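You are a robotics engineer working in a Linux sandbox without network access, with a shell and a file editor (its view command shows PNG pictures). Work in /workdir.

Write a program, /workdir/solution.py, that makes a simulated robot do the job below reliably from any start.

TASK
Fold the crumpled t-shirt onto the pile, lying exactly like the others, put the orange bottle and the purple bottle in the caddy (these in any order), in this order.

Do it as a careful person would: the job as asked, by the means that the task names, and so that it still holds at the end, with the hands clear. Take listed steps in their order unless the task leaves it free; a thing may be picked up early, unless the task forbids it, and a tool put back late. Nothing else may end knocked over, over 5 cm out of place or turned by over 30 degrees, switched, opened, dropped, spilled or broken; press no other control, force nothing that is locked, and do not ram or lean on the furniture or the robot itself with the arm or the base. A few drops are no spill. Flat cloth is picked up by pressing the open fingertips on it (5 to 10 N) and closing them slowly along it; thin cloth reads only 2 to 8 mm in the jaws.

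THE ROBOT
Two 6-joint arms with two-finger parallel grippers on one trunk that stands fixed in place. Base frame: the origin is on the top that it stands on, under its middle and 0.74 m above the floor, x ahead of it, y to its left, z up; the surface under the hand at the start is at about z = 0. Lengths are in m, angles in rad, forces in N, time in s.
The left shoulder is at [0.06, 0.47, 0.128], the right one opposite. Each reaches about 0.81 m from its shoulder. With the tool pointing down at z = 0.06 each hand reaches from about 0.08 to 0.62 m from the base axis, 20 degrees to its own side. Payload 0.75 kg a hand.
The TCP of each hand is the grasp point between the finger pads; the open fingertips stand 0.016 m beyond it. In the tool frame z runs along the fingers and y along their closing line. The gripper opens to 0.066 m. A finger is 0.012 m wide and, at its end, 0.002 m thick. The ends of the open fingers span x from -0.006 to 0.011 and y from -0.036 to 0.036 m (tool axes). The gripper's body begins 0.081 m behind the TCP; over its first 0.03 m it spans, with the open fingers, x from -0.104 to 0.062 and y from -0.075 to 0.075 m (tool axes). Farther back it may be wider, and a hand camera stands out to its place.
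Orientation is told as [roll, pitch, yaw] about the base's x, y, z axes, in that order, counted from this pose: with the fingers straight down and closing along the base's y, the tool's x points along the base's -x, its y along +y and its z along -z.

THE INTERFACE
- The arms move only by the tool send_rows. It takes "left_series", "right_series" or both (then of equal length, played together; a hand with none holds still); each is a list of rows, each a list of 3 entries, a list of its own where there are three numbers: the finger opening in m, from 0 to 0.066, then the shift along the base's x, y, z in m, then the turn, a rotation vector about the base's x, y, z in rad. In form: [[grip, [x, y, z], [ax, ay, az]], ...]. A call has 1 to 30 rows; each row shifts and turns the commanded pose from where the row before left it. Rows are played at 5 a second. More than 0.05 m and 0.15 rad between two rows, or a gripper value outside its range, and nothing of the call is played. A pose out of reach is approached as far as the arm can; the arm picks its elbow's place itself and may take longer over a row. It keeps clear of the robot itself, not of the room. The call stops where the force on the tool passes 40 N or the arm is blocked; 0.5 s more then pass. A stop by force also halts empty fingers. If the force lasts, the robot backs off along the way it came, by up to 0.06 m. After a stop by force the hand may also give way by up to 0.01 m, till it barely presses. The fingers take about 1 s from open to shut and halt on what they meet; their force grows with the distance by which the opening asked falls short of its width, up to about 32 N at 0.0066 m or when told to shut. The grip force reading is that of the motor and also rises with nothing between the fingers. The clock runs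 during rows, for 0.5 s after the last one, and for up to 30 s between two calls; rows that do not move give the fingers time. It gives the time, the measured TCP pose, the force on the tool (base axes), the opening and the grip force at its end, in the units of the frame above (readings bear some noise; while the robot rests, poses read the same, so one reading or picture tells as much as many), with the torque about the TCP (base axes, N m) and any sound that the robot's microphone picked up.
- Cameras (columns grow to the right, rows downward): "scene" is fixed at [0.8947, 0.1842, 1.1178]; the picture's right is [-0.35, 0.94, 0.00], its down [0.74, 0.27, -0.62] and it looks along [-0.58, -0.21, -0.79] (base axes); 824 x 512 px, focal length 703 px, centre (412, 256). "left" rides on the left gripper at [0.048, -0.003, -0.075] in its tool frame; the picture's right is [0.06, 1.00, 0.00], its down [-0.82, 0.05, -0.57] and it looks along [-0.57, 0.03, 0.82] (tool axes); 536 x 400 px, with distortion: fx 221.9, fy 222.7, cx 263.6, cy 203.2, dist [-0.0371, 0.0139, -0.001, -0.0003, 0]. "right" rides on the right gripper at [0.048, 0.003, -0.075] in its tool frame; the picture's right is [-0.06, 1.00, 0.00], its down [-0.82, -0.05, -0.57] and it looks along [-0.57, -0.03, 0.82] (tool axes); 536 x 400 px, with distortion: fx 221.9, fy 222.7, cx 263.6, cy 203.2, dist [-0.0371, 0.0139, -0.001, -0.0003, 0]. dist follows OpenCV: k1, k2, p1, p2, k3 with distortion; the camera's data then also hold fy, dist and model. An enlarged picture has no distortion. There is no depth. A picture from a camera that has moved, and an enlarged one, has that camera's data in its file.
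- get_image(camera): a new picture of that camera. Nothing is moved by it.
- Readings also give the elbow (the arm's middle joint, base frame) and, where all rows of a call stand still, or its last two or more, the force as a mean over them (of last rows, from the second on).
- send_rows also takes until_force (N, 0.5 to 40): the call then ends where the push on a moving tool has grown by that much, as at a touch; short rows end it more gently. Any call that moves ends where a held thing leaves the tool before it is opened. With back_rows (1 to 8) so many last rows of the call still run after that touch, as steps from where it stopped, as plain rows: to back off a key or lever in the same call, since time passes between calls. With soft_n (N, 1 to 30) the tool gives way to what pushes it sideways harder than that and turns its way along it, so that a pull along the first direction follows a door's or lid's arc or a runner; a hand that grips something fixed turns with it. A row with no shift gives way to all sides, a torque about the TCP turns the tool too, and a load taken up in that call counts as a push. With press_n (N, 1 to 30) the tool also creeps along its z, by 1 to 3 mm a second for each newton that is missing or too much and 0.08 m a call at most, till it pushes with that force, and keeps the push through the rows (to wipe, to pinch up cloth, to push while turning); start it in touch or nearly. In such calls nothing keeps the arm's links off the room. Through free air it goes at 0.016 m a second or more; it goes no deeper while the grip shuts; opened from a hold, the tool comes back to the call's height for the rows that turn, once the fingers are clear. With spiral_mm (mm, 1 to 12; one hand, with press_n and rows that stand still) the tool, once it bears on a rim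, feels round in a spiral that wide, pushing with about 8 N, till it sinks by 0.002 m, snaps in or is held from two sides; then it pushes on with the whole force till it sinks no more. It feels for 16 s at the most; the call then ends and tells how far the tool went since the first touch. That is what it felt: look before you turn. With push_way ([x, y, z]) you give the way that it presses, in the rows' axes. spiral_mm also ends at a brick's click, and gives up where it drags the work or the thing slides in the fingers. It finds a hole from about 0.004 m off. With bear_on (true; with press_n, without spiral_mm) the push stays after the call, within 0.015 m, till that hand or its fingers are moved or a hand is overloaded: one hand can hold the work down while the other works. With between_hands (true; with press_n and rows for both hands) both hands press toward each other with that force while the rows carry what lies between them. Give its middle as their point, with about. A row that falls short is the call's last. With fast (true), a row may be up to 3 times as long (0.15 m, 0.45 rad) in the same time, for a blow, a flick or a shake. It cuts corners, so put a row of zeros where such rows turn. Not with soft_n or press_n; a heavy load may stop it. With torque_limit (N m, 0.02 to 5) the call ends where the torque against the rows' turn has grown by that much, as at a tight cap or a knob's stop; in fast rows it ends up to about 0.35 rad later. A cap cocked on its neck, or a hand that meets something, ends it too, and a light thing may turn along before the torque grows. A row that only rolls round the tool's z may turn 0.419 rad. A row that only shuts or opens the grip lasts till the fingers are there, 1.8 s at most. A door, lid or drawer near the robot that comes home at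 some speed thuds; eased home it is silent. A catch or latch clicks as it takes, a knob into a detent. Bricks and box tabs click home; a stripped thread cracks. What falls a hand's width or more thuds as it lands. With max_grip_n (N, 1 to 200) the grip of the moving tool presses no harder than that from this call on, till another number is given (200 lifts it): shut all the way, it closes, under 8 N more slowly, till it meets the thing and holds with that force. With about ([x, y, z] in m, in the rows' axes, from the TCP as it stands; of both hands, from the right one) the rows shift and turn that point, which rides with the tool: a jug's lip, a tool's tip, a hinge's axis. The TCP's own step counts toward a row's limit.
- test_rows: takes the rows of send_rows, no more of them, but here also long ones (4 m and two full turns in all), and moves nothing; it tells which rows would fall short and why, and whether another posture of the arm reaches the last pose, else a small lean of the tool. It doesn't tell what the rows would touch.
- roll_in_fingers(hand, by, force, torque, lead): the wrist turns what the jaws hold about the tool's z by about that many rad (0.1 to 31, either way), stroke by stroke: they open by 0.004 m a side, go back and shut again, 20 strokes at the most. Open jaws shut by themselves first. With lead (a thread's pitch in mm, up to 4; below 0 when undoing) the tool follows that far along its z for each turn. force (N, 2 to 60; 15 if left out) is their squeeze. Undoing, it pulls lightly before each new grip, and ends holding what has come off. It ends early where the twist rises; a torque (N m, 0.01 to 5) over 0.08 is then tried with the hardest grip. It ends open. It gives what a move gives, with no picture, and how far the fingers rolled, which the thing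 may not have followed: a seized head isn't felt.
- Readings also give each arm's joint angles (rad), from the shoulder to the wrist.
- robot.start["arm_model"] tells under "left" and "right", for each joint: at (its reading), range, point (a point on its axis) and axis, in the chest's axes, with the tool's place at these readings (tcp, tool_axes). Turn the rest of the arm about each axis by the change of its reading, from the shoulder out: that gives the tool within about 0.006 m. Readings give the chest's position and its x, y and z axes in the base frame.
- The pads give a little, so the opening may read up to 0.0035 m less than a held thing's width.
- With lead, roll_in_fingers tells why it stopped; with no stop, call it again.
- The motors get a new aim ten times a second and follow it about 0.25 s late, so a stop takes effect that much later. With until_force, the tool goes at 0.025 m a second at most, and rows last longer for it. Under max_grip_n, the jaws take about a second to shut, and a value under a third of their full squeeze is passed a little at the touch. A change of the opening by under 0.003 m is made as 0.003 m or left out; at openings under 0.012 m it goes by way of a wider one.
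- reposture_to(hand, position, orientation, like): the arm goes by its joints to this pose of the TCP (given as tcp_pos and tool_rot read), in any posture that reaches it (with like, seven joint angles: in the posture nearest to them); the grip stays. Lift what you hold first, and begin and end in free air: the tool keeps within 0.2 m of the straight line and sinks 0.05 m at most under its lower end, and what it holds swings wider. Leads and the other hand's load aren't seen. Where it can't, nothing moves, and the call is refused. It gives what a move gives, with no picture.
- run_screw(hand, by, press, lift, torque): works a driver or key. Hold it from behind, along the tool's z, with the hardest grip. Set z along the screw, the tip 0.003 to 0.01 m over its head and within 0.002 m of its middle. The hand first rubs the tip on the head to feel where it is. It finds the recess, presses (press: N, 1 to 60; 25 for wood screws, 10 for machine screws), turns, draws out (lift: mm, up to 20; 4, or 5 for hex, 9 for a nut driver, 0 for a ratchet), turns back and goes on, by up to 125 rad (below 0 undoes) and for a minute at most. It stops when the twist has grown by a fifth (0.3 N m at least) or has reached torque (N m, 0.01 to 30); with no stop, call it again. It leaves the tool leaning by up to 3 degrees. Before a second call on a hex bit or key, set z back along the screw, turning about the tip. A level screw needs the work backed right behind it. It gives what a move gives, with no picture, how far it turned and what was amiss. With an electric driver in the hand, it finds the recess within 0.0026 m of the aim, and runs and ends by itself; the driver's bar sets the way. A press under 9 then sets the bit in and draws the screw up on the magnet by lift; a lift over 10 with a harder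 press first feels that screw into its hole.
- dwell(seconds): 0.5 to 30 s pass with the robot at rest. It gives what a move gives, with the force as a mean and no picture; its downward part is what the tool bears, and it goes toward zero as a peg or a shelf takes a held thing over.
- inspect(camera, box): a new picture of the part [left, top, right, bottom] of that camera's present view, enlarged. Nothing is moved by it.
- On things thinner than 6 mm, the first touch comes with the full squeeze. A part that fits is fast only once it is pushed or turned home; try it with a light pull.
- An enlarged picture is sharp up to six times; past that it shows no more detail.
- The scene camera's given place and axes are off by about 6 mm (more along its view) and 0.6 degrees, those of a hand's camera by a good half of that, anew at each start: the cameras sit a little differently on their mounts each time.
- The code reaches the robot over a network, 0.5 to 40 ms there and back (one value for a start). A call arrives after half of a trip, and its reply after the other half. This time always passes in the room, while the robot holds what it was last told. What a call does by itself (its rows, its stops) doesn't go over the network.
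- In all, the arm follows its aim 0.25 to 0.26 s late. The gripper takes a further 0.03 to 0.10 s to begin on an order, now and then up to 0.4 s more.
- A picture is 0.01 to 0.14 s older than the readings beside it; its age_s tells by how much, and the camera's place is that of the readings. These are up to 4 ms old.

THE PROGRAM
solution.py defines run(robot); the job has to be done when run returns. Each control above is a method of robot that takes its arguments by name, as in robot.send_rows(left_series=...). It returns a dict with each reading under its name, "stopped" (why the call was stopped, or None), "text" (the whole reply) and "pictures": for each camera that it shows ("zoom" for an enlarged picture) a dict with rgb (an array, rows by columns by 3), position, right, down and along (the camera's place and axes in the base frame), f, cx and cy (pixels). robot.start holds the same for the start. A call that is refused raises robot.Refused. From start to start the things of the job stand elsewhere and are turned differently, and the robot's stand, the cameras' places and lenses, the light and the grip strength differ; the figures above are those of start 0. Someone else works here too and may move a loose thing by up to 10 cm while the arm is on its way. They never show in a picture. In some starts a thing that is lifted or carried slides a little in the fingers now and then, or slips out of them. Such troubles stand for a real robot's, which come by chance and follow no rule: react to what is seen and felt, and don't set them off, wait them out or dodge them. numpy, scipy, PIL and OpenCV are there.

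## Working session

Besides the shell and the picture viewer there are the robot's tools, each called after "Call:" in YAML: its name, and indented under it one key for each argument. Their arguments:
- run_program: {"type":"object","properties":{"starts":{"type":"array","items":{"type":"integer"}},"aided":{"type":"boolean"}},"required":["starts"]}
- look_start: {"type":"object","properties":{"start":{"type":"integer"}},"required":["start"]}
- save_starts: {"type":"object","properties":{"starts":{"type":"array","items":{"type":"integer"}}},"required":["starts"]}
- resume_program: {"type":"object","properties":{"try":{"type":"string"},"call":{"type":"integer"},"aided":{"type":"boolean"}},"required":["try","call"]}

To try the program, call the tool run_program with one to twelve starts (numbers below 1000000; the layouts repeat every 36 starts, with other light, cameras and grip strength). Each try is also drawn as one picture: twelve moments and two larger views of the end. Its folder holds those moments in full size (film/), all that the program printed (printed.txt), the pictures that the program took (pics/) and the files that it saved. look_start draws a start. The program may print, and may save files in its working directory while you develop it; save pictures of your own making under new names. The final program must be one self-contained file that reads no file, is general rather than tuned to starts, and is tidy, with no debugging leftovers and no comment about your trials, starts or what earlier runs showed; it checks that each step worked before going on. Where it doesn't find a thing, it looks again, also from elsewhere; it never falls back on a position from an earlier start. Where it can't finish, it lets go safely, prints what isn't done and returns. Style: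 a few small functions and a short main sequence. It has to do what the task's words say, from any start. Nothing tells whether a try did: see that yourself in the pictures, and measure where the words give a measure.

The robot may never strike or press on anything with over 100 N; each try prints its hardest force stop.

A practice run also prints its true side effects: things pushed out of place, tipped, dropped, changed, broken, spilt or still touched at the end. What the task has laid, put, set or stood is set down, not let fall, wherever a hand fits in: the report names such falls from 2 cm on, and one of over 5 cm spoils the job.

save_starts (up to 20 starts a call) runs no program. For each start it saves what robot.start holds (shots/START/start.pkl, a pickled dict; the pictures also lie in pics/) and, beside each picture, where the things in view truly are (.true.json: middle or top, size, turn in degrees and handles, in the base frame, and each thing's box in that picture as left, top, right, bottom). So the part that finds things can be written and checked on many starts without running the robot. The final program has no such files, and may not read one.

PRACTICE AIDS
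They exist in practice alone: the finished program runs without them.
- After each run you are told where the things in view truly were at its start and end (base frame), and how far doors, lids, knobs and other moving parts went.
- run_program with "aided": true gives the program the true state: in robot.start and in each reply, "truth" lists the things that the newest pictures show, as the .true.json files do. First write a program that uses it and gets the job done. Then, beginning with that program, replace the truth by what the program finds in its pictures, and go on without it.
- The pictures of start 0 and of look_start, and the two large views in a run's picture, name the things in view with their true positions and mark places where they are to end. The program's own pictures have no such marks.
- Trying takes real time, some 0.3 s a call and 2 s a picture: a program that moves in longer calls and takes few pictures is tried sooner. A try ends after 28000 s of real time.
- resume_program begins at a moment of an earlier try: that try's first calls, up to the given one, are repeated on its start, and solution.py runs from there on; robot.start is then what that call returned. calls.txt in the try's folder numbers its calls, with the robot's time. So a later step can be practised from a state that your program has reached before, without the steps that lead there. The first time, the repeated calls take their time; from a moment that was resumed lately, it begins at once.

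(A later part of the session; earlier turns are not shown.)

```bash
cd /workdir && cat src/a_arms.py src/b_vision.py
```

```text
"""Fold the crumpled t-shirt onto the pile, then stand the two bottles in the caddy.

All places are in the base frame, in metres; angles given to tool() are in degrees.
"""
from collections import namedtuple
from contextlib import contextmanager, suppress

import cv2
import numpy as np
from scipy.ndimage import binary_fill_holes
from scipy.optimize import least_squares
from scipy.spatial.transform import Rotation

SIDE = {"left": 1, "right": -1}
SHOULDER = {hand: np.array([0.06, 0.47 * side, 0.128]) for hand, side in SIDE.items()}
UPPER_ARM, FOREARM, WRIST, TIP, REACH = 0.3058, 0.3, 0.2, 0.016, 0.787
OPEN, EMPTY = 0.066, 0.0012
DOWN = np.diag([-1.0, 1.0, -1.0])
UP = np.array([0.0, 0.0, 1.0])


class Failed(Exception):
    """A step did not work and could not be put right."""


# ---------------------------------------------------------------- geometry

def vec(*values):
    return np.array(values, float)


def unit(v):
    return np.asarray(v, float) / np.linalg.norm(v, axis=-1, keepdims=True)


def capped(v, length):
    return v * length / max(length, np.linalg.norm(v))


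def at(point, z):
    return vec(point[0], point[1], z)


def bearing(v):
    return np.degrees(np.arctan2(v[1], v[0]))


def direction(degrees):
    return vec(np.cos(np.radians(degrees)), np.sin(np.radians(degrees)))


def frame(degrees):
    """Columns along and across a bearing."""
    return np.stack([direction(degrees), direction(degrees + 90)], 1)


def turn(rotation_vector):
    return Rotation.from_rotvec(rotation_vector).as_matrix()


def turn_between(first, second):
    return Rotation.from_matrix(second @ first.T).as_rotvec()


def tilt(lean, toward):
    return turn(np.radians(lean) * at(direction(toward - 90), 0))


def tool(heading=0.0, lean=0.0, toward=None):
    """Fingers down, closing across `heading`, then leaning to point `toward` a bearing."""
    return tilt(lean, heading if toward is None else toward) @ turn(np.radians(heading) * UP) @ DOWN


def forearm(hand, tcp, axes):
    """Wrist centre, forearm direction and the reach that is left over."""
    wrist = tcp - WRIST * axes[:, 2]
    span = wrist - SHOULDER[hand]
    length, radius = np.linalg.norm(span), np.hypot(*span[:2])
    bend = (FOREARM ** 2 + length ** 2 - UPPER_ARM ** 2) / (2 * FOREARM * length)
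    slope = np.arctan2(span[2], radius) - np.arccos(np.clip(bend, -1, 1))
    return wrist, at(span[:2] / radius * np.cos(slope), np.sin(slope)), UPPER_ARM + FOREARM - length


def reachable(hand, tip, axes):
    """`axes`, leaning away from the shoulder just as far as the arm needs to get to `tip`."""
    for lean in np.arange(0, 85, 0.5):
        leaning = tilt(lean, bearing(tip - SHOULDER[hand])) @ axes
        _, along, spare = forearm(hand, tip - TIP * leaning[:, 2], leaning)
        if (spare > 0.02 and along @ leaning[:, 2] > np.cos(2.05)) or leaning[2, 2] > -0.2:
            break
    return leaning


def deflect(hand, tcp, axes, offsets):
    """Where the tool is when the six joints stand `offsets` off their readings."""
    wrist, along, _ = forearm(hand, tcp, axes)
    across = unit(np.cross(UP, wrist - SHOULDER[hand]))
    joints = [(SHOULDER[hand], UP), (SHOULDER[hand], across), (wrist - FOREARM * along, across),
              (wrist, along), (wrist, unit(np.cross(along, axes[:, 2]))), (wrist, axes[:, 2])]
    rotation, shift = np.eye(3), np.zeros(3)
    for (point, axis), offset in zip(joints, offsets):
        step = turn(axis * offset)
        shift = shift + rotation @ (point - step @ point)
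        rotation = rotation @ step
    return rotation @ tcp + shift, rotation @ axes


# ---------------------------------------------------------------- the arms

class Arms:
    """Moves the fingertips to absolute poses, allowing for the calibrated joint offsets.

    Every move starts from the measured pose, so the lag of the soft joints never adds up."""

    def __init__(self, robot):
        self.robot = robot
        self.reply = robot.start
        self.errors = {hand: np.zeros(12) for hand in SIDE}
        self.lens = {}
        self.grip = dict.fromkeys(SIDE, OPEN)
        self.aim = {hand: self.reading(hand)[1] for hand in SIDE}

    def reading(self, hand):
        axes = Rotation.from_euler("xyz", self.reply[hand + "_tool_rot"]).as_matrix() @ DOWN
        return np.array(self.reply[hand + "_tcp_pos"]), axes

    def fingertips(self, hand, tcp, axes):
        tcp, axes = deflect(hand, tcp, axes, self.errors[hand][:6])
        return tcp + TIP * axes[:, 2], axes

    def tip(self, hand):
        return self.fingertips(hand, *self.reading(hand))[0]

    def width(self, hand):
        return self.reply[hand + "_gripper_width"]

    def motor_pose(self, hand, tip, axes):
        """The pose that the motors report when the fingertips truly are at (tip, axes)."""
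        pose = tip, axes
        for _ in range(5):
            true = self.fingertips(hand, *pose)
            pose = pose[0] + tip - true[0], turn(turn_between(true[1], axes)) @ pose[1]
        return pose

    def leg(self, poses, stop, step):
        """Rows from `poses`, which they update, to `stop`: hand -> (tip, axes, grip), None or left out to keep."""
        ways = {}
        for hand, pose in poses.items():
            tip, axes, grip = (*stop.get(hand, ()), None, None, None)[:3]
            start = end = self.fingertips(hand, *pose)
            self.aim[hand] = self.aim[hand] if axes is None else axes
            if tip is not None:
                tip = SHOULDER[hand] + capped(tip - SHOULDER[hand], REACH)
                end = tip, reachable(hand, tip, self.aim[hand])
            ways[hand] = *start, end[0] - start[0], turn_between(start[1], end[1]), self.grip[hand]
            self.grip[hand] = self.grip[hand] if grip is None else grip
        count = int(max(max(np.linalg.norm(way[2]) / step, np.linalg.norm(way[3]) / 0.13) for way in ways.values())) + 1
        rows = {hand: [] for hand in poses}
        for hand, (tip, axes, shift, rotation, grip) in ways.items():
            for part in np.arange(1, count + 1) / count:
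                old = poses[hand]
                if shift.any():
                    poses[hand] = self.motor_pose(hand, tip + shift * part, turn(rotation * part) @ axes)
                moved = capped(poses[hand][0] - old[0], 0.049)
                turned = capped(turn_between(old[1], poses[hand][1]), 0.149)
                poses[hand] = old[0] + moved, turn(turned) @ old[1]
                opening = float(np.clip(grip + (self.grip[hand] - grip) * part, 0, OPEN))
                rows[hand].append([opening, moved.tolist(), turned.tolist()])
        return rows

    def move(self, *stops, step=0.045, **options):
        """Goes through the stops in turn, `step` metres to a row; fails where the arms don't get through."""
        poses = {hand: self.reading(hand) for hand in SIDE if any(hand in stop for stop in stops)}
        legs = [self.leg(poses, stop, step) for stop in stops if poses]
        rows = {hand + "_series": [row for leg in legs for row in leg[hand]] for hand in poses}
        for first in range(0, max(map(len, rows.values()), default=0), 30):
            self.reply = self.robot.send_rows(**{key: rows[key][first:first + 30] for key in rows}, **options)
            if self.reply["stopped"]:
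                self.grip = {hand: self.grip[hand] and self.width(hand) for hand in SIDE}
                raise Failed(f"a move was cut short ({self.reply['stopped']})")
        for hand in poses:
            if np.linalg.norm(self.reading(hand)[0] - poses[hand][0]) > 0.06 and "press_n" not in options:
                raise Failed(f"the {hand} hand does not get to its place")

    def rise(self, hands, z):
        """Takes the hands straight up to z, if they are lower."""
        self.move({hand: (at(self.tip(hand), z),) for hand in hands if self.tip(hand)[2] < z - 0.02})

    def rest(self, hand):
        """Takes a hand back to its own side, out of the other one's way."""
        self.rise([hand], 0.17)
        self.move({hand: (vec(0.28, 0.06 + 0.36 * SIDE[hand], 0.25), tool(-30 * SIDE[hand]), OPEN)})

    def let_go(self):
        """Lowers whatever is held till it rests, opens the hands and takes them up."""
        self.reply = self.robot.dwell(seconds=1)
        with suppress(Failed):
            self.move({hand: (np.minimum(self.tip(hand), (1, 1, 0.03)),) for hand in SIDE
                       if self.grip[hand] == 0 and self.width(hand) > EMPTY}, step=0.02, until_force=10)
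        with suppress(Failed):
            self.move(dict.fromkeys(SIDE, (None, None, OPEN)))
            self.rise(SIDE, 0.17)

    @contextmanager
    def trying(self):
        """For a step that is checked and tried again afterwards: lets go if it fails."""
        try:
            yield
        except Failed as trouble:
            print(f"Looking again: {trouble}")
            self.let_go()


# ---------------------------------------------------------------- cameras

CELL = 0.002
FLOOR = -0.74
GRID = np.stack(np.meshgrid(np.arange(-0.06, 0.66, CELL), np.arange(-0.66, 0.74, CELL), indexing="ij"), -1)
ERROR_SPREAD = np.repeat([0.02, 0.05, 0.006, 0.003], 3)


def camera_axes(camera):
    return np.stack([camera["right"], camera["down"], camera["along"]], 1)


def lens_matrix(camera):
    return np.array([[camera["f"], 0, camera["cx"]], [0, camera["fy"], camera["cy"]], [0, 0, 1]])


def snap(arms, hand):
    """A picture from a hand's camera, with the pose that the motors report."""
    camera = arms.robot.get_image(camera=hand)["pictures"][hand]
    return dict(camera, hand=hand, pose=arms.reading(hand))


def true_pose(camera, errors):
    """Place and axes of a hand's camera, given the joint offsets and the errors of its mount."""
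    tcp, axes = camera["pose"]
    true_tcp, true_axes = deflect(camera["hand"], tcp, axes, errors[:6])
    return (true_tcp + true_axes @ (axes.T @ (camera["position"] - tcp) + errors[9:]),
            true_axes @ turn(errors[6:9]) @ axes.T @ camera_axes(camera))


def sight_lines(camera, pixels):
    """Unit rays through pixels, in the camera's axes."""
    pixels = np.asarray(pixels, float).reshape(-1, 1, 2)
    flat = cv2.undistortPoints(pixels, lens_matrix(camera), np.asarray(camera["dist"], float))[:, 0]
    return unit(np.c_[flat, np.ones(len(flat))])


def morph(mask, operation, size):
    kernel = cv2.getStructuringElement(cv2.MORPH_ELLIPSE, (size, size))
    return cv2.morphologyEx(mask.astype(np.uint8), operation, kernel) > 0


def clear_of_fingers(cameras):
    """The pixels of a hand's camera that its open fingers leave free: the fingers are dark in every view."""
    brightest = np.sort([camera["rgb"].max(2) for camera in cameras], 0)[-2]
    return ~morph(brightest < 0.5 * np.median(brightest[:100]), cv2.MORPH_DILATE, 11)


def matched_rays(cameras, free):
    """Features seen in two of the pictures: rows of (first picture, second picture, ray, ray)."""
    sift, features = cv2.SIFT_create(contrastThreshold=0.015, enable_precise_upscale=True), []
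    for camera in cameras:
        grey = cv2.cvtColor(camera["rgb"], cv2.COLOR_RGB2GRAY)
        points, descriptors = sift.detectAndCompute(grey, free[camera["hand"]].astype(np.uint8))
        features.append((sight_lines(camera, [point.pt for point in points]), descriptors))
    return np.array([(i, j, *features[i][0][best.queryIdx], *features[j][0][best.trainIdx])
                     for i in range(len(cameras)) for j in range(i)
                     for best, second in cv2.BFMatcher().knnMatch(features[i][1], features[j][1], 2)
                     if best.distance < 0.75 * second.distance])


def calibrate(cameras, free):
    """The joint offsets and camera mounts under which the sight lines of matched features meet,
    those of the floor's features at the floor's height."""
    matches = matched_rays(cameras, free)
    first, second = matches[:, :2].astype(int).T
    spread = np.tile(ERROR_SPREAD, 2)

    def misses(errors):
        errors = dict(zip(SIDE, errors.reshape(2, -1)))
        places, axes = map(np.array, zip(*[true_pose(camera, errors[camera["hand"]]) for camera in cameras]))
        a = np.einsum("nij,nj->ni", axes[first], matches[:, 2:5])
        b = np.einsum("nij,nj->ni", axes[second], matches[:, 5:])
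        across_a, across_b = (np.cross(places[second] - places[first], ray) for ray in (a, b))
        apart = (across_a * b).sum(1) / np.sqrt((across_a ** 2 + across_b ** 2).sum(1))
        on_floor = places[first] + a * ((FLOOR - places[first, 2]) / np.minimum(a[:, 2], -0.05))[:, None]
        off_floor = (np.cross(unit(on_floor - places[second]), b) * unit(across_b)).sum(1) / np.sqrt(2)
        return cameras[0]["f"] * np.array([apart, off_floor])

    errors = np.zeros(24)
    for pixels in (12, 8, 5, 3, 2, 1.5, 1, 1, 1, 1):
        weights = 1 / (1 + np.cumsum(misses(errors) ** 2, 0) / pixels ** 2) / pixels
        errors = least_squares(lambda x: np.r_[(weights * misses(x)).ravel(), 1.5 * x / spread], errors,
                               x_scale=spread, max_nfev=3).x
    return dict(zip(SIDE, errors.reshape(2, -1)))


def chroma(rgb):
    """Red and blue against green, as logarithms: light and shade hardly change them."""
    logs = np.log(rgb.astype(np.float32) + 8)
    return logs[..., ::2] - logs[..., 1:2]


def from_above(arms, camera, z):
    """The picture redrawn on GRID for things at height z, and how steeply each cell is seen (0: not at all)."""
    place, axes = true_pose(camera, arms.errors[camera["hand"]])
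    size = GRID.shape[1::-1]
    to_cell = np.array([[0, CELL, GRID[0, 0, 0] - place[0]], [CELL, 0, GRID[0, 0, 1] - place[1]], [0, 0, z - place[2]]])
    maps = cv2.initUndistortRectifyMap(lens_matrix(camera), np.asarray(camera["dist"], float),
                                       np.linalg.inv(axes.T @ to_cell), np.eye(3), size, cv2.CV_32FC1)
    rays = unit(np.dstack([GRID - place[:2], np.full(GRID.shape[:2], z - place[2])]))
    free = cv2.remap(arms.lens[camera["hand"]]["free"].astype(np.uint8), *maps, cv2.INTER_NEAREST)
    rgb = cv2.remap(camera["rgb"], *maps, cv2.INTER_LINEAR, borderMode=cv2.BORDER_REPLICATE)
    return rgb, free * (rays @ axes[:, 2] > 0.45) * -rays[..., 2]


def table_tint(arms, cameras):
    """The commonest colour of the work area, which is the table's, as this camera shows it."""
    area = (GRID[..., 0] < 0.45) & (abs(GRID[..., 1]) < 0.5)
    views = [from_above(arms, camera, 0) for camera in cameras]
    colours = np.vstack([chroma(rgb[(steep > 0.6) & area & (rgb.max(2) > 80)]) for rgb, steep in views])
    tint = np.median(colours, 0)
    for radius in (0.15, 0.08):
        tint = np.median(colours[np.linalg.norm(colours - tint, axis=1) < radius], 0)
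    return tint


class Map:
    """The table from above: each cell's colour against the table's, from the picture that sees it best."""

    def __init__(self, arms, cameras, z=0.005):
        views = [from_above(arms, camera, z) for camera in cameras]
        steep = np.array([steep for _, steep in views])
        self.seen = steep.max(0) > 0
        best = steep.argmax(0)
        self.rgb = np.take_along_axis(np.array([rgb for rgb, _ in views]), best[None, ..., None], 0)[0]
        self.rgb[~self.seen] = 0
        tints = np.array([arms.lens[camera["hand"]]["tint"] for camera in cameras])
        self.red, self.blue = np.moveaxis(chroma(self.rgb) - tints[best], 2, 0)
        self.bright = self.rgb.max(2)

    def table(self):
        return (np.hypot(self.red, self.blue) < 0.08) & (self.bright > 60)

    def cloth(self):
        """Bluer than the table or, where the picture's blue or green is burnt out, less red than it."""
        burnt = (self.rgb[..., 1:] > 249).sum(2)
        return ((self.blue - self.red > 0.3) & (self.red < 0) | (self.red * burnt < -0.12)) & self.seen

    def board(self):
        return (self.red > 0.05) & (self.red < 0.2) & (self.blue > 0.055) & self.seen

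    def white(self):
        return (self.red > 0.08) & (self.red < 0.23) & (abs(self.blue) < 0.08) & (self.bright > 70)

    def glare(self):
        return self.rgb[..., 0] > 249

    def orange(self):
        return (self.red > 0.33) & (self.blue < -0.5)

    def purple(self):
        return (self.red > 0.35) & (self.blue > 0.5)

    def print_on_cloth(self):
        return (self.red > 0.6) & (self.blue > -0.35) & (self.blue < self.red - 0.4)


def votes(arms, cameras, z, test):
    """For each cell at height z, how many of the pictures pass a Map's test there, and how many show it."""
    views = [Map(arms, [camera], z) for camera in cameras]
    return sum(test(view) & view.seen for view in views), sum(view.seen for view in views)


def near(point, radius):
    return np.linalg.norm(GRID - point[:2], axis=2) < radius


def outside(points, pose, size):
    """How far points lie outside a rectangle of this size at pose (x, y, bearing); negative inside."""
    return (abs((points - pose[:2]) @ frame(pose[2])) - size / 2).max(-1)


def blobs(mask, least=0.0):
    """The connected parts of a mask with more than `least` square metres, largest first."""
    count, labels, stats, _ = cv2.connectedComponentsWithStats(mask.astype(np.uint8))
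    areas = stats[:, cv2.CC_STAT_AREA] * CELL ** 2
    return [labels == k for k in sorted(range(1, count), key=lambda k: -areas[k]) if areas[k] > least]


def outline(mask):
    contours, _ = cv2.findContours(mask.astype(np.uint8), cv2.RETR_EXTERNAL, cv2.CHAIN_APPROX_NONE)
    cells = max(contours, key=len)[:, 0]
    return GRID[cells[:, 1], cells[:, 0]]


def garments(view):
    """Masks of the blue shirts in a map, their prints included."""
    cloth = morph(view.cloth(), cv2.MORPH_OPEN, 3)
    cloth |= view.print_on_cloth() & morph(cloth, cv2.MORPH_DILATE, 31)
    return [binary_fill_holes(blob) for blob in blobs(morph(cloth, cv2.MORPH_CLOSE, 5), 0.008)]
```

```bash
cd /workdir && cat src/c_finding.py src/g_job.py
```

```text
# ---------------------------------------------------------------- finding things

BOARD, FOLDED, CADDY = vec(0.26, 0.21), vec(0.229, 0.189), vec(0.13, 0.085)
BOTTLE_RADIUS, BOTTLE_BODY = 0.019, 0.06
STANDING, LYING = [()], [(0,), (45,), (90,), (135,)]
WAYS = direction(np.arange(0, 360, 15)).T
SURVEY = [((0.23, 0.48, 0.33, 0, 0), (0.2, -0.25, 0.33, 0, 0)),
          ((0.36, 0.38, 0.21, -30, 0), (0.36, -0.36, 0.21, 30, 0)),
          ((0.19, 0.31, 0.27, -10, 0), (0.19, 0.08, 0.27, 0, 0)),
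          ((0.19, 0.11, 0.27, 0, 0), (0.19, -0.12, 0.27, 10, 0)),
          ((0.31, 0.08, 0.24, 0, 0), (0.42, -0.17, 0.19, 0, 10)),
          ((0.42, 0.31, 0.19, 0, 10), (0.31, 0.06, 0.24, 0, 0)),
          ((0.32, 0.27, 0.29, -90, 13), (0.32, -0.11, 0.29, 90, 13)),
          ((0.17, 0.26, 0.22, -45, 10), (0.2, -0.34, 0.27, 70, 0))]


def look(arms, **views):
    """Takes each named hand to its (x, y, z, heading, lean), and a picture from there."""
    arms.rise(views, 0.15)
    arms.move({hand: (vec(*view[:3]), tool(*view[3:]), OPEN) for hand, view in views.items()},
              dict.fromkeys(views, ()))
    return [snap(arms, hand) for hand in views]


def survey(arms):
    """Looks over the table with both hands and calibrates them on what they saw."""
    arms.rise(SIDE, 0.28)
    cameras = [camera for left, right in SURVEY for camera in look(arms, left=left, right=right)]
    own = {hand: [camera for camera in cameras if camera["hand"] == hand] for hand in SIDE}
    arms.lens = {hand: {"free": clear_of_fingers(own[hand])} for hand in SIDE}
    arms.errors = calibrate(cameras, {hand: arms.lens[hand]["free"] for hand in SIDE})
    for hand in SIDE:
        arms.lens[hand]["tint"] = table_tint(arms, own[hand])
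    return cameras


def shirts_in(arms, cameras):
    """The middles of the crumpled shirt and of the pile, which lies to its left."""
    blue, seen = votes(arms, cameras, 0.02, lambda view: view.cloth() | view.print_on_cloth())
    found = [GRID[blob].mean(0) for blob in blobs(morph((blue > 0.6 * seen) & (blue > 1), cv2.MORPH_OPEN, 5), 0.01)]
    if len(found) < 2:
        raise Failed("the shirt and the pile are not both to be seen")
    return sorted(found[:2], key=lambda middle: middle[1])


def fit_board(arms, cameras, pile):
    """The board's pose (x, y, bearing of its long side), from its edges and the outline of the pile on it."""
    middle, edges = pile.mean(0), []
    for camera in cameras:
        view = Map(arms, [camera], 0.006)
        board = morph(view.board() & near(middle, 0.2) & ~near(SHOULDER["left"], 0.11), cv2.MORPH_OPEN, 2)
        edges.append(GRID[board & morph(view.table() & ~view.board(), cv2.MORPH_DILATE, 3)])

    def gaps(pose):
        return np.r_[outside(np.vstack(edges), pose, BOARD - CELL), 0.3 * outside(pile[::4], pose, FOLDED)]

    fits = [least_squares(gaps, [*middle, angle], bounds=([-1, -1, -48], [1, 1, 48]), loss="cauchy", f_scale=0.003,
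                          x_scale=[1, 1, 500]) for angle in (-30, -15, 0, 15, 30)]
    return min(fits, key=lambda fit: fit.cost).x


def find_board(arms, guess):
    """The board's pose and two pictures of it from above, taken with the left hand."""
    for height in (0.31, 0.36, 0.33):
        cameras = []
        for aside in (-0.075, 0.075):
            place = guess[:2] + frame(guess[2]) @ vec(-0.12, aside)
            cameras += look(arms, left=(max(place[0], 0.17), place[1], height, guess[2], 0))
        blue, seen = votes(arms, cameras, 0.05, lambda view: view.cloth() | view.print_on_cloth())
        piles = [outline(blob) for blob in blobs((blue > 0) & (blue == seen), 0.015)]
        if piles:
            pose = fit_board(arms, cameras, min(piles, key=lambda pile: np.hypot(*pile.mean(0) - guess[:2])))
            if np.hypot(*pose[:2] - guess[:2]) < 0.05:
                return pose, cameras
            guess = pose
    raise Failed("the pile is not to be seen")


def top_shirt(arms, cameras, board, z):
    """The outline of the cloth on the board, taken to be at height z, and the middle of its print."""
    view = Map(arms, cameras, z)
    for shirt in garments(view):
        if outside(GRID[shirt].mean(0), board, BOARD) < 0:
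            prints = blobs(view.print_on_cloth() & shirt, 0.001)
            if prints:
                return outline(shirt), GRID[prints[0]].mean(0)
    raise Failed("no shirt is to be seen face up on the board")


def bounds(points, pose):
    """The lowest and the highest (along, across) of points, in the axes of a pose."""
    local = (points - pose[:2]) @ frame(pose[2])
    return np.array([local.min(0), local.max(0)])


def fit_caddy(arms, cameras):
    """The pose of the caddy: where white walls lie just inside its rim's outline and the table just outside."""
    def mean(counts, weights):
        return cv2.filter2D((counts / np.maximum(seen, 1)).astype(np.float32), -1, weights,
                            borderType=cv2.BORDER_CONSTANT)

    (white, seen), (table, _) = (votes(arms, cameras, 0.04, test) for test in (Map.white, Map.table))
    offsets, fits = GRID[:101, :101] - GRID[50, 50], []
    for angle in np.arange(-90, 90, 3.0):
        gap = outside(offsets, vec(0, 0, angle), CADDY)
        walls, around = (part / part.sum() for part in ((gap > -0.01) & (gap <= 0), (gap > 0) & (gap < 0.01)))
        match = mean(white, walls - around) * (mean(table, around) > 0.5) * (GRID[..., 1] < 0.05)
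        fits.append((match.max(), *GRID[np.unravel_index(match.argmax(), match.shape)], angle))
    best = max(fits)
    return vec(*best[1:]) if best[0] > 0.38 else None


def spot_bottle(arms, cameras, colour):
    """Roughly where the bottle of this colour stands: where most of the pictures show its colour."""
    painted, seen = votes(arms, cameras, 0.045, getattr(Map, colour))
    share = cv2.GaussianBlur(painted / (seen + 1.0), (0, 0), 0.012 / CELL) * (GRID[..., 0] < 0.58)
    return GRID[np.unravel_index(share.argmax(), share.shape)] if share.max() > 0.1 else None


def painted_part(pose):
    """Points round both ends of a bottle's coloured body; pose is (x, y), or (x, y, bearing) if it lies."""
    body = np.array([at(BOTTLE_RADIUS * way, z) for way in WAYS for z in (-BOTTLE_BODY / 2, BOTTLE_BODY / 2)])
    return at(pose, BOTTLE_BODY / 2) + body if len(pose) == 2 else at(pose, BOTTLE_RADIUS) + body @ tilt(90, pose[2]).T


def fit_bottle(arms, cameras, colour, starts):
    """The pose, of the kinds in `starts`, in which a bottle has the coloured outline that the pictures show."""
    eyes, reaches = [], []
    for camera in cameras:
        view = Map(arms, [camera], 0)
        found = blobs(morph(getattr(view, colour)() & view.seen, cv2.MORPH_CLOSE, 15) & (GRID[..., 0] < 0.6), 0.0004)
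        if not found:
            return None
        middle = GRID[found[0]].mean(0)
        eyes.append(true_pose(camera, arms.errors[camera["hand"]])[0])
        reaches.append((GRID[found[0]] @ WAYS.T).max(0) + CELL / 2)

    def gaps(pose):
        points = painted_part(pose)
        shadows = [eye[:2] + (points - eye)[:, :2] * eye[2] / (eye[2] - points[:, 2:]) for eye in eyes]
        return np.ravel([(shadow @ WAYS.T).max(0) for shadow in shadows]) - np.ravel(reaches)

    fits = [least_squares(gaps, [*middle, *start], loss="soft_l1", f_scale=0.001, x_scale="jac") for start in starts]
    return min(fits, key=lambda fit: fit.cost).x


def cap_bearing(arms, cameras, pose):
    """Which way a lying bottle's white cap points."""
    white, _ = votes(arms, cameras, 0.025, lambda view: view.white() | view.glare())
    return max(pose[2], pose[2] + 180, key=lambda way: white[near(pose[:2] + 0.05 * direction(way), 0.008)].sum())


def bare_table(arms, cameras):
    """How far each cell is from anything that is not bare table top."""
    table, _ = votes(arms, cameras, 0, Map.table)
    return cv2.distanceTransform(morph(table > 0, cv2.MORPH_CLOSE, 7).astype(np.uint8), cv2.DIST_L2, 5) * CELL


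def table_end(room):
    """The x at which the table top ends in front of the robot."""
    return np.median(((room > 0.012) * GRID[..., 0]).max(0)[abs(GRID[0, :, 1] - 0.04) < 0.15]) + 0.012


def shirt_outline(arms, middle, asides=(0.24, 0.16), z=0.005):
    """The outline of the loose shirt, seen by both hands from its two sides."""
    for height in (0.29, 0.35):
        cameras = [camera for aside in asides for camera in
                   look(arms, **{hand: (max(middle[0], 0.2), middle[1] + side * aside, height, -90 * side, 13)
                                 for hand, side in SIDE.items()})]
        view = Map(arms, cameras, z)
        found = [shirt for shirt in garments(view) if abs(GRID[shirt][:, 1].mean() - middle[1]) < 0.15]
        if found:
            return outline(found[0])
    raise Failed("the shirt is not to be seen")


# ---------------------------------------------------------------- the job

class Scene:
    """Where the things are; `lane` is the y of the line along which the shirt is folded."""

    def __init__(self, arms):
        cameras = survey(arms)
        self.heap, pile = shirts_in(arms, cameras)
        self.board = vec(*pile, 0)
        self.room = bare_table(arms, cameras)
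        self.brink = table_end(self.room)
        self.caddy = fit_caddy(arms, cameras)
        if self.caddy is None:
            self.caddy = find_caddy(arms, None)
        self.bottles = {colour: spot_bottle(arms, cameras, colour) for colour in COLOURS}
        for colour in COLOURS:
            if self.bottles[colour] is None:
                self.bottles[colour] = find_bottle(arms, colour, None, 0)
        x, y = rim(self.caddy).T
        self.lane = max(0.03, (y + np.where(x < 0.32, 0.175, 0.21)).max())


def fold_shirt(arms, scene):
    """Folds the crumpled shirt on the table; gives its outline."""
    for colour in sorted(COLOURS, key=lambda colour: scene.bottles[colour][1]):
        if scene.bottles[colour][1] > scene.lane - 0.33:
            park_bottle(arms, scene, colour, scene.lane - 0.33)
    for _ in range(3):
        with arms.trying():
            spread_by_cuffs(arms, scene.heap, max(scene.lane, rim(scene.caddy)[:, 1].max() + 0.22))
            break
    edge = lay_face_down(arms, scene.lane, scene.brink)
    edge, collar = fold_side(arms, edge, collar_of(edge, scene.brink), "right", scene.brink)
    edge, collar = slide_right(arms, edge, collar, max(scene.lane - 0.157, -0.105), scene.brink)
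    edge, collar = fold_side(arms, edge, collar, "left", scene.brink)
    return halve(arms, edge, collar)


def stack(arms, scene, edge):
    """Fetches the pile, lays the folded shirt on it, and checks that its edges and print lie like those under it."""
    cameras = fetch_pile(arms, scene, edge)
    model, model_print = top_shirt(arms, cameras, scene.board, PILE_TOP - 0.005)
    pile = scene.board + (*frame(scene.board[2]) @ bounds(model, scene.board).mean(0), 0)
    half = lift_by_fold(arms, edge)
    log("> lay", half, pile, bounds(model, pile).ravel(), (model_print - pile[:2]) @ frame(pile[2]))
    lay_on_pile(arms, half, pile)
    arms.rest("right")
    with arms.trying():
        pat_flat(arms, pile)
    scene.board, cameras = find_board(arms, scene.board)
    laid(arms, cameras, pile)
    edge, its_print = top_shirt(arms, cameras, scene.board, PILE_TOP + 0.032)
    log("> laid", scene.board - pile, bounds(edge, pile).ravel(), (its_print - pile[:2]) @ frame(pile[2]))
    if abs(bounds(edge, pile) - bounds(model, pile)).max() > 0.03 or np.hypot(*its_print - model_print) > 0.045:
        raise Failed("it does not lie like the others")


def shirt_onto_pile(arms, scene):
    """Folds the shirt and lays it on the pile, which is slid within reach of both hands for that, and back."""
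    edge = fold_shirt(arms, scene)
    arms.rest("right")
    scene.board = home = find_board(arms, scene.board)[0]
    do(arms, "laying the shirt neatly on the pile", stack, scene, edge)
    arms.rest("right")
    do(arms, "sliding the pile back", return_pile, scene, home)


def do(arms, what, step, *arguments):
    """Runs one part of the job; where it can't be finished, lets go and says so."""
    try:
        return step(arms, *arguments)
    except (Failed, ValueError, IndexError, arms.robot.Refused) as trouble:
        print(f"Not done: {what}: {trouble}")
        arms.let_go()


def run(robot):
    arms = Arms(robot)
    scene = do(arms, "finding the things, and so the whole job", Scene)
    if scene:
        do(arms, "folding the shirt onto the pile", shirt_onto_pile, scene)
        do(arms, "taking the left hand away", Arms.rest, "left")
        for colour in sorted(COLOURS, key=lambda colour: np.hypot(*scene.bottles[colour][:2] - scene.caddy[:2])):
            do(arms, f"putting the {colour} bottle in the caddy", stow_bottle, scene, colour)
        do(arms, "taking the right hand away", Arms.rest, "right")
```

```bash
cd /workdir && cat src/f_shirt.py src/e_bottles.py
```

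```text
# ---------------------------------------------------------------- the shirt

LENGTH, HEM, HANGING, PILE_TOP = 0.43, 0.295, 0.203, 0.05
# A flap of the shirt: how far below the collar and how far inside its edge it is gripped, how far out it may stay,
# the width it is folded to, and the height at which it is let go.
Flap = namedtuple("Flap", "level inset allowed width z")
SLEEVE, FLANK = Flap(0.125, 0.012, 0.125, 0.227, 0.03), Flap(0.372, 0.002, 0.11, 0.2, 0.022)
# The way down onto the pile: the slope of the hanging shirt, and how much farther than taut the hands are.
LAYING = [(90, -0.005), (80, -0.024), (58, -0.042), (31, -0.04), (12, -0.028), (4.5, -0.018)]
PAUSE = dict.fromkeys(SIDE, ())


def holding(arms, hands=SIDE):
    if any(arms.width(hand) < EMPTY for hand in hands):
        raise Failed("the cloth is not in the fingers")


def pinch(arms, grips, opening, z=0.003, tries=3, tug=0.0):
    """Presses the open fingertips on the cloth, closes them along it and tries the hold by lifting it by `tug`.

    grips: hand -> (place, axes)."""
    def stop(height):
        return {hand: (at(place, z + height), axes @ turn(twist * UP), opening)
                for hand, (place, axes) in grips.items()}

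    for twist, force, height in ((0, 7, 0.14), (0.3, 8, 0.05), (-0.3, 9, 0.05))[:tries]:
        still = dict.fromkeys(grips, ())
        arms.move(stop(height), stop(0.05), stop(0.012))
        arms.move(stop(0.001), step=0.008)
        arms.move(still, still, still, dict.fromkeys(grips, (None, None, 0)), press_n=force, push_way=[0, 0, -1])
        arms.aim.update({hand: axes for hand, (_, axes) in grips.items()})
        arms.rise(grips, z + tug)
        grips = {hand: grips[hand] for hand in grips if arms.width(hand) < EMPTY}
        if not grips:
            return
        arms.rise(grips, z + 0.04)
    raise Failed("the cloth can't be pinched up")


def unroll(arms, ends, toward):
    """Lets go at `ends`: the leading finger lifts away and the other strokes the pinched edge out flat."""
    ahead = at(direction(toward), 0)
    axes = {hand: tilt(22, toward) @ arms.aim[hand] for hand in ends}

    def stop(along, rise):
        return {hand: (ends[hand] + ahead * (0.02 + along) + UP * (0.011 + rise), axes[hand], 0.06) for hand in ends}

    arms.move({hand: (ends[hand],) for hand in ends}, dict.fromkeys(ends, (None, None, 0.016)))
    arms.move(stop(0, 0), stop(0.03, 0.003), step=0.01)
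    arms.move(stop(0.04, 0.1))


def carry_over(arms, ends, rises, path):
    """Carries what the hands hold to `ends` along a path of (part of the way, part of each hand's rise)."""
    starts = {hand: arms.tip(hand) for hand in ends}
    arms.move(*[{hand: (starts[hand] + (ends[hand] - starts[hand]) * part + UP * rises[hand] * up,) for hand in ends}
                for part, up in path], step=0.025)
    holding(arms, ends)


def abreast(lane, half, *places):
    """Stops for both hands, `half` to either side of y = lane, at these (x, z)."""
    return [{hand: (vec(x, lane + side * half, z),) for hand, side in SIDE.items()} for x, z in places]


def spread_by_cuffs(arms, heap, lane):
    """Lifts the heap by its two farthest tips, the cuffs, and draws the body out flat, hem to the robot."""
    edge = shirt_outline(arms, heap, [0.19])
    spans = np.linalg.norm(edge[:, None] - edge, axis=2)
    right, left = sorted(edge[list(np.unravel_index(spans.argmax(), spans.shape))], key=lambda tip: tip[1])
    angle = bearing(left - right)
    left, right = left + frame(angle) @ vec(-0.026, 0.022), right + frame(angle) @ vec(0.019, 0.006)
    outward = bearing(right - SHOULDER["right"][:2])
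    headings = {"left": angle - 180, "right": np.clip(angle - 60, outward, outward + 18)}
    pinch(arms, {"left": (left, tool(headings["left"])), "right": (right, tool(headings["right"]))}, 0.032, tug=0.055)

    def stop(part, half, z):
        middle = (left + right) / 2 * (1 - part) + vec(0.24, lane) * part
        return {hand: (at(middle + side * half * direction(angle + (90 - angle) * part), z),
                       tool(headings[hand] + (90 - angle) * part)) for hand, side in SIDE.items()}

    arms.move(stop(0, 0.11, 0.07), stop(0.5, 0.175, 0.2), stop(1, 0.21, 0.34), stop(1, 0.22, 0.38), step=0.035)
    holding(arms)
    arms.move(*abreast(lane, 0.21, (0.08, 0.33)), PAUSE, step=0.03)
    arms.move(*abreast(lane, 0.21, (0.12, 0.27), (0.22, 0.18), (0.35, 0.07), (0.44, 0.015)), step=0.025)
    holding(arms)
    arms.move(dict.fromkeys(SIDE, (None, None, 0.036)))


def hem_corners(edge):
    hem = edge[edge[:, 0] < edge[:, 0].min() + 0.07]
    return {hand: hem[(hem @ direction(135 * side)).argmax()] for hand, side in SIDE.items()}


def overhangs(edge, brink):
    """Whether the shoulders hang over the table's end."""
    over = edge[edge[:, 0] > brink + 0.004, 1]
    return len(over) > 0 and np.ptp(over) > 0.15


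def collar_of(edge, brink):
    """The middle between the collar's two tips, which bound the outline unless they hang over the table's end."""
    if overhangs(edge, brink):
        over = edge[edge[:, 0] > brink + 0.004, 1]
        return vec(np.percentile(edge[:, 0], 5) + LENGTH, (over.min() + over.max()) / 2)
    hull = cv2.convexHull(edge.astype(np.float32))[:, 0]
    sides = np.roll(hull, -1, 0) - hull
    facing = unit(sides)[:, 1] - (np.hypot(*sides.T) < 0.06)
    return (hull + sides / 2)[facing.argmax()]


def hang_by_hem(arms, corners, lane):
    """Lifts the shirt by the corners of its hem and lays it down at full length."""
    if not 0.24 < np.hypot(*corners["left"] - corners["right"]) < 0.34:
        raise Failed("the hem does not lie open")
    pinch(arms, {hand: (corners[hand] + vec(0.013, -0.006 * side), tool()) for hand, side in SIDE.items()}, 0.04)
    x, half = arms.tip("left")[0], HEM / 2 - 0.01
    arms.move(*abreast(lane, half, (x + 0.02, 0.08), (x + 0.11, 0.22), (0.39, 0.33), (0.46, 0.44)), step=0.04)
    holding(arms)
    arms.move(*abreast(lane, half, (0.56, 0.44), (0.615, 0.39)), PAUSE, PAUSE, PAUSE,
              *abreast(lane, half, (0.54, 0.3), (0.41, 0.18), (0.28, 0.07), (0.2, 0.03), (0.115, 0.02)), step=0.03)
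    holding(arms)
    arms.move(*abreast(lane, half, (0.11, 0.008)), dict.fromkeys(SIDE, (None, None, 0.04)))


def lay_face_down(arms, lane, brink):
    """Hangs the shirt by its hem till it lies straight and at full length; gives its outline."""
    for attempt in range(6):
        edge = shirt_outline(arms, vec(0.31, lane))
        corners, collar = hem_corners(edge), collar_of(edge, brink)
        side = min(np.hypot(*collar - corner) for corner in corners.values())
        hem = np.hypot(*corners["left"] - corners["right"])
        log("flat?", corners, collar, np.round(side, 3), round(hem, 3))
        if max(np.hypot(LENGTH, HEM / 2) - side, HEM - hem) < 0.01 + 0.005 * attempt and edge[:, 0].min() < 0.12:
            return edge
        with arms.trying():
            hang_by_hem(arms, corners, lane)
    raise Failed("the shirt does not lie flat")


def fold_in(arms, edge, collar, axes, which, flaps):
    """Folds in those of the flaps (hand -> flap) that stand out on one side; tells whether there were any."""
    along, across = ((edge - collar) @ axes).T * [[-1], [SIDE[which]]]
    grips, ends, rises = {}, {}, {}
    for hand, flap in flaps.items():
        level = min(flap.level, np.percentile(along, 97) - 0.04)
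        out = across[abs(along - level) < 0.008].max() - flap.inset
        log("fold", which, hand, collar, bearing(axes[:, 0]), level, out)
        if out + flap.inset > flap.allowed:
            grip, end = (collar + axes @ vec(-level, SIDE[which] * y) for y in (out, flap.width - out))
            grips[hand], ends[hand] = (grip, tool(bearing(axes[:, 0]))), at(end, flap.z)
            rises[hand] = 0.7 * (out - flap.width / 2)
    if grips:
        for hand in SIDE.keys() - grips.keys():
            arms.rest(hand)
        arc = np.radians([25, 50, 75, 90, 90, 110, 135, 160, 180])
        with arms.trying():
            pinch(arms, grips, 0.036, tries=1)
            carry_over(arms, ends, rises, zip((1 - np.cos(arc)) / 2, np.sin(arc)))
            unroll(arms, ends, bearing(-SIDE[which] * axes[:, 1]))
    return bool(grips)


def fold_side(arms, edge, collar, which, brink):
    """Folds one side in with both hands, and what then stands out with the nearer one; gives outline and collar."""
    other, = SIDE.keys() - {which}
    corners = []
    for flaps in [{which: SLEEVE, other: FLANK}] + 2 * [{which: FLANK._replace(width=0.215)}, {which: SLEEVE}]:
        corners.append(hem_corners(edge)[which])
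        foot = max(corners, key=lambda corner: SIDE[which] * corner[1]) - vec(0, SIDE[which] * HEM / 2)
        if fold_in(arms, edge, collar, frame(bearing(collar - foot)), which, flaps):
            edge = shirt_outline(arms, vec(0.31, collar[1]))
            collar = collar if overhangs(edge, brink) else collar_of(edge, brink)
    if ((edge - collar) @ direction(bearing(collar - foot) + 90 * SIDE[which])).max() > HEM / 2 - 0.01:
        raise Failed(f"the shirt's {which} side does not stay folded in")
    return edge, collar


def slide_right(arms, edge, collar, limit, brink):
    """Slides the shirt's folded right side up to y = limit, so that the right hand reaches its left side."""
    side = {hand: vec(x, edge[abs(edge[:, 0] - x) < 0.02, 1].min()) for hand, x in (("left", 0.17), ("right", 0.41))}
    above = [{hand: (vec(x, y + 0.028, z), tool(), 0.02) for hand, (x, y) in side.items()}
             for z in (0.14, 0.06, 0.025, 0.012)]
    with arms.trying():
        arms.move(*above[:-1])
        arms.move(above[-1], PAUSE, PAUSE, step=0.008, press_n=4)
        arms.move({hand: (arms.tip(hand) + (0, limit - y, 0),) for hand, (_, y) in side.items()}, step=0.01, press_n=4)
    slid = shirt_outline(arms, vec(0.31, limit + 0.11))
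    return slid, collar + (0, slid[:, 1].max() - edge[:, 1].max()) if overhangs(slid, brink) else collar_of(slid, brink)


def end_corners(edge, inset):
    """Two places just inside the shirt's near end, `inset` from its sides, and half the distance between them."""
    x, y = edge.T
    end = y[x < np.percentile(x, 5) + 0.035]
    half = max(np.ptp(end) / 2 - inset, 0.064)
    across = {hand: (end.max() + end.min()) / 2 + side * half for hand, side in SIDE.items()}
    return {hand: vec(x[abs(y - across[hand]) < 0.012].min() + 0.012, across[hand]) for hand in SIDE}, half


def halve(arms, edge, collar):
    """Folds the hem over onto the shoulders; gives the outline of the folded shirt."""
    for nearest in (0.11, 0.135, 0.16):
        corners, half = end_corners(edge, 0.016)
        grips = {hand: np.maximum(corner, (nearest, -1)) for hand, corner in corners.items()}
        chest = edge[abs(edge[:, 0] - collar[0] + 0.1) < 0.03, 1]
        goal = vec(collar[0] - 0.032, (chest.min() + chest.max()) / 2)
        axes = frame(bearing(goal - sum(corners.values()) / 2))
        with arms.trying():
            pinch(arms, {hand: (grips[hand], tool(-90 * side, 25)) for hand, side in SIDE.items()}, 0.04, 0.007)
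            ends = {hand: at(goal + axes @ vec(corners[hand][0] - grips[hand][0], side * half), 0.03)
                    for hand, side in SIDE.items()}
            carry_over(arms, ends, dict.fromkeys(SIDE, 0.125), [(0.38, 1), (0.55, 1), (1, 0)])
            arms.move({hand: (ends[hand] - 0.004 * UP,) for hand in SIDE}, dict.fromkeys(SIDE, (None, None, 0.04)))
        edge = shirt_outline(arms, vec(0.36, collar[1]), z=0.012)
        if collar[0] - np.percentile(edge[:, 0], 10) < LENGTH / 2 + 0.04:
            return edge
    raise Failed("the shirt does not stay folded in half")


def lift_by_fold(arms, edge):
    """Lifts the folded shirt by the corners of its fold; gives half the distance between the hands."""
    grips, half = end_corners(edge, 0.02)
    pinch(arms, {hand: (grips[hand], tool(-90 * side, 24)) for hand, side in SIDE.items()}, 0.045, 0.009)
    arms.move(*[{hand: (at(grips[hand] + vec(ahead, 0), z),) for hand in SIDE}
                for ahead, z in ((0.025, 0.07), (0.07, 0.16), (0.12, 0.23), (0.13, PILE_TOP + 0.27))], step=0.03)
    holding(arms)
    return half


def lay_on_pile(arms, half, pile):
    """Lays the shirt, which hangs by its fold, on the pile, collar first, so that it comes to lie face up."""
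    def stop(slope, spare):
        along, up = (HANGING + spare) * direction(slope) + (-0.106, 0.012)
        return {hand: (at(pile[:2] + frame(pile[2]) @ vec(along, side * half), PILE_TOP + up),
                       tool(pile[2] - 90 * side, 24)) for hand, side in SIDE.items()}

    arms.move(stop(90, 0.035), PAUSE, PAUSE, step=0.03)
    holding(arms)
    arms.move(*[stop(*place) for place in LAYING], step=0.022)
    holding(arms)
    unroll(arms, {hand: place for hand, (place, _) in stop(*LAYING[-1]).items()}, pile[2])


def pat_flat(arms, pile):
    """Pats the laid shirt all over with the left hand's open fingertips."""
    stops = []
    for side in (1, -1):
        for along, across in zip(np.linspace(-0.055, 0.095, 7)[::side], 4 * (0.056, 0.032)):
            place = pile[:2] + frame(pile[2]) @ vec(along, side * across)
            above, below = ({"left": (at(place, PILE_TOP + up), tool(pile[2]), 0.048)} for up in (0.06, 0.008))
            stops += [above, below, {"left": ()}, above]
    arms.move({"left": (stops[0]["left"][0] + 0.06 * UP, tool(pile[2]))})
    arms.move(*stops, step=0.03)


# ---------------------------------------------------------------- the bottles

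COLOURS = ("orange", "purple")
OVERVIEW = [(0.22, -0.22, 0.33, 0, 0), (0.3, -0.38, 0.3, 20, 0), (0.2, -0.36, 0.28, 70, 0), (0.28, 0.0, 0.31, 0, 0)]
CLEARING = vec(0.32, -0.02, -30)


def overview(arms):
    return [camera for view in OVERVIEW for camera in look(arms, right=view)]


def rim(caddy):
    return GRID[abs(outside(GRID, caddy, CADDY)) < CELL / 2]


def wrist_heading(line):
    """Of the two headings along a line, the one that suits the right wrist."""
    return (line + 55) % 180 - 55


def clear_heading(place, others):
    """The heading at which the open fingers stay farthest from the other things."""
    def clearance(heading):
        fingers = place[:2] + np.outer([-0.045, 0.045], direction(heading + 90))
        return min(0.07, np.linalg.norm(fingers[:, None] - others, axis=2).min()) - abs(heading - 25) / 5000
    return max(range(-50, 110, 10), key=clearance)


def find_caddy(arms, guess):
    """The caddy's pose, from two pictures taken over it."""
    for _ in range(4):
        cameras = overview(arms) if guess is None else [
            camera for heading in (5, 75)
            for camera in look(arms, right=(*guess[:2] - 0.045 * direction(heading), 0.22, heading, 0))]
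        pose = fit_caddy(arms, cameras)
        if pose is not None and guess is not None and np.hypot(*pose[:2] - guess[:2]) < 0.04:
            return pose
        guess = pose
    raise Failed("the caddy is not to be seen")


def find_bottle(arms, colour, guess, heading):
    """The bottle's pose, (x, y) or (x, y, bearing of its cap), seen from behind and then from right above it."""
    for _ in range(6):
        guess = spot_bottle(arms, overview(arms), colour) if guess is None else guess[:2]
        if guess is None:
            break
        cameras = (look(arms, right=(*guess - 0.06 * direction(heading), 0.16, heading, 0))
                   + look(arms, right=(*guess, 0.135, heading, 0)))
        pose = fit_bottle(arms, cameras, colour, STANDING + LYING)
        log("bottle", colour, guess, pose)
        if pose is not None and np.hypot(*pose[:2] - guess) < 0.018:
            if len(pose) == 3:
                return vec(*pose[:2], cap_bearing(arms, cameras, pose))
            return fit_bottle(arms, cameras[1:], colour, STANDING)
        guess = pose
    raise Failed(f"the {colour} bottle is not to be seen")


def grip_bottle(arms, tip, axes):
    """Comes along the fingers' direction, and shuts them with their tips at `tip`."""
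    arms.move({"right": (tip - 0.085 * axes[:, 2], axes, OPEN)})
    arms.move({"right": (tip,)}, step=0.025)
    arms.move({"right": (tip,)}, {"right": (None, None, 0)})
    if abs(arms.width("right") - 2 * BOTTLE_RADIUS) > 0.007:
        raise Failed("the bottle is not in the fingers")


def set_bottle_down(arms, tip):
    """Lowers the bottle till it rests, with the fingertips at about `tip`, and lets go."""
    arms.move({"right": (tip + 0.006 * UP,)}, step=0.02)
    arms.move({"right": (tip,)}, *[{"right": ()}] * 3, step=0.006, press_n=3, push_way=[0, 0, -1])
    arms.move({"right": (None, None, 0.056)})
    arms.move({"right": (arms.tip("right") - 0.11 * arms.aim["right"][:, 2],)}, step=0.03)


def way_round(start, goal, other):
    """Points 2 cm apart from start to goal that keep clear of the other bottle."""
    away = np.linspace(start[:2], goal[:2], 400) - other[:2]
    way = other[:2] + unit(away) * np.maximum(np.linalg.norm(away, axis=1, keepdims=True), 0.057)
    gone = np.linalg.norm(np.diff(way, axis=0), axis=1).cumsum()
    return np.vstack([way[np.searchsorted(gone, np.arange(0.02, gone[-1], 0.02))], goal[:2]])


def carry_bottle(arms, pose, headings, goal, other, caddy):
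    """Picks the bottle up and takes it low over `goal`; gives the fingertips' place to set it down."""
    def hold(place):
        return at(place, (0.036 if len(pose) == 2 else 0.007) + 0.006 * (outside(place[:2], caddy, CADDY) < 0))

    grip_bottle(arms, hold(pose), tool(headings[0]))
    way = way_round(pose, goal, other)
    height = hold(goal)[2] + (0.06 if outside(way, caddy, CADDY).min() < 0.06 else 0.025)
    arms.move({"right": (at(pose, height),)}, *[{"right": (at(place, height), tool(heading))} for place, heading
                                                in zip(way, np.linspace(*headings, len(way) + 1)[1:])], step=0.03)
    arms.move({"right": (at(goal, height),)}, {"right": ()})
    return hold(goal)


def stand_up(arms, pose):
    """Grips a lying bottle slantwise from its cap's side and turns it upright."""
    middle = pose[:2] + 0.012 * direction(pose[2])
    lying = tool(wrist_heading(pose[2]), 40, pose[2] + 180)
    upright = tilt(90, pose[2]) @ lying
    grip_bottle(arms, at(middle, BOTTLE_RADIUS) + 0.009 * lying[:, 2], lying)
    arms.move({"right": (at(middle, 0.045),)}, {"right": (at(middle, 0.07), upright)}, step=0.025)
    set_bottle_down(arms, at(middle, 0.042) + 0.009 * upright[:, 2])


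def parking_spot(room, place, other, caddy, limit):
    """A free place near the bottle's own, to the right of y = limit."""
    clear = np.minimum(room, np.minimum(outside(GRID, caddy, CADDY), np.linalg.norm(GRID - other[:2], axis=2) - 0.03))
    merit = np.minimum(clear, 0.07) - 0.05 * np.linalg.norm(GRID - place[:2], axis=2)
    merit[(GRID[..., 1] > limit - 0.02) | (GRID[..., 0] < 0.24)] = -1
    return GRID[np.unravel_index(merit.argmax(), merit.shape)]


def caddy_is_below(arms, caddy):
    """Whether the right hand sees the caddy, and no table, where the caddy should be."""
    view = Map(arms, [snap(arms, "right")], 0.04)
    inside = (outside(GRID, caddy, CADDY) < -0.004) & view.seen
    table, white = view.table() & ~view.glare(), view.white() | view.glare()
    log("below", table[inside].sum(), white[inside].sum())
    return table[inside].sum() < 0.18 * white[inside].sum()


def park_bottle(arms, scene, colour, limit):
    """Stands a bottle aside, to the right of y = limit, if it is in the way of the shirt."""
    other, = (pose for name, pose in scene.bottles.items() if name != colour)
    obstacles = np.vstack([rim(scene.caddy), other[:2]])
    for _ in range(6):
        heading = clear_heading(scene.bottles[colour], obstacles)
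        pose = scene.bottles[colour] = find_bottle(arms, colour, scene.bottles[colour], heading)
        if pose[1] < limit:
            return
        spot = parking_spot(scene.room, pose, other, scene.caddy, limit)
        headings = (heading, clear_heading(spot, obstacles)) if len(pose) == 2 else (wrist_heading(pose[2]), 0)
        with arms.trying():
            set_bottle_down(arms, carry_bottle(arms, pose, headings, spot, other, scene.caddy))
        scene.bottles[colour] = arms.tip("right")[:2]
    raise Failed(f"the {colour} bottle can't be stood aside")


def stow_bottle(arms, scene, colour):
    """Stands a bottle in the end of the caddy that is farther from the other bottle."""
    other, = (pose for name, pose in scene.bottles.items() if name != colour)
    for _ in range(9):
        caddy = scene.caddy = find_caddy(arms, scene.caddy)
        along = wrist_heading(caddy[2])
        slot = caddy[:2] - 0.029 * direction(along) * np.sign((other[:2] - caddy[:2]) @ direction(along))
        guess, obstacles = scene.bottles[colour], np.vstack([rim(caddy), other[:2]])
        heading = along if outside(guess[:2], caddy, CADDY) < 0 else clear_heading(guess, obstacles)
        pose = scene.bottles[colour] = find_bottle(arms, colour, guess, heading)
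        leaves_room = abs((pose[:2] - caddy[:2]) @ direction(along)) > 0.018 or outside(other[:2], caddy, CADDY) < 0
        if len(pose) == 2 and outside(pose, caddy, CADDY) < -0.012 and leaves_room:
            return
        with arms.trying():
            if len(pose) == 2:
                tip = carry_bottle(arms, pose, (heading, along), slot, other, caddy)
                if not caddy_is_below(arms, caddy):
                    tip = at(CLEARING, 0.036)
                    arms.move({"right": (at(arms.tip("right"), 0.145),)}, {"right": (at(tip, 0.145),)})
                set_bottle_down(arms, tip)
            elif np.hypot(*pose[:2] - CLEARING[:2]) > 0.04 or abs(direction(pose[2] - CLEARING[2])[1]) > 0.4:
                headings = wrist_heading(pose[2]), CLEARING[2]
                set_bottle_down(arms, carry_bottle(arms, pose, headings, CLEARING, other, caddy))
            else:
                stand_up(arms, pose)
        scene.bottles[colour] = arms.tip("right")[:2]
    raise Failed(f"the {colour} bottle does not get into the caddy")
```

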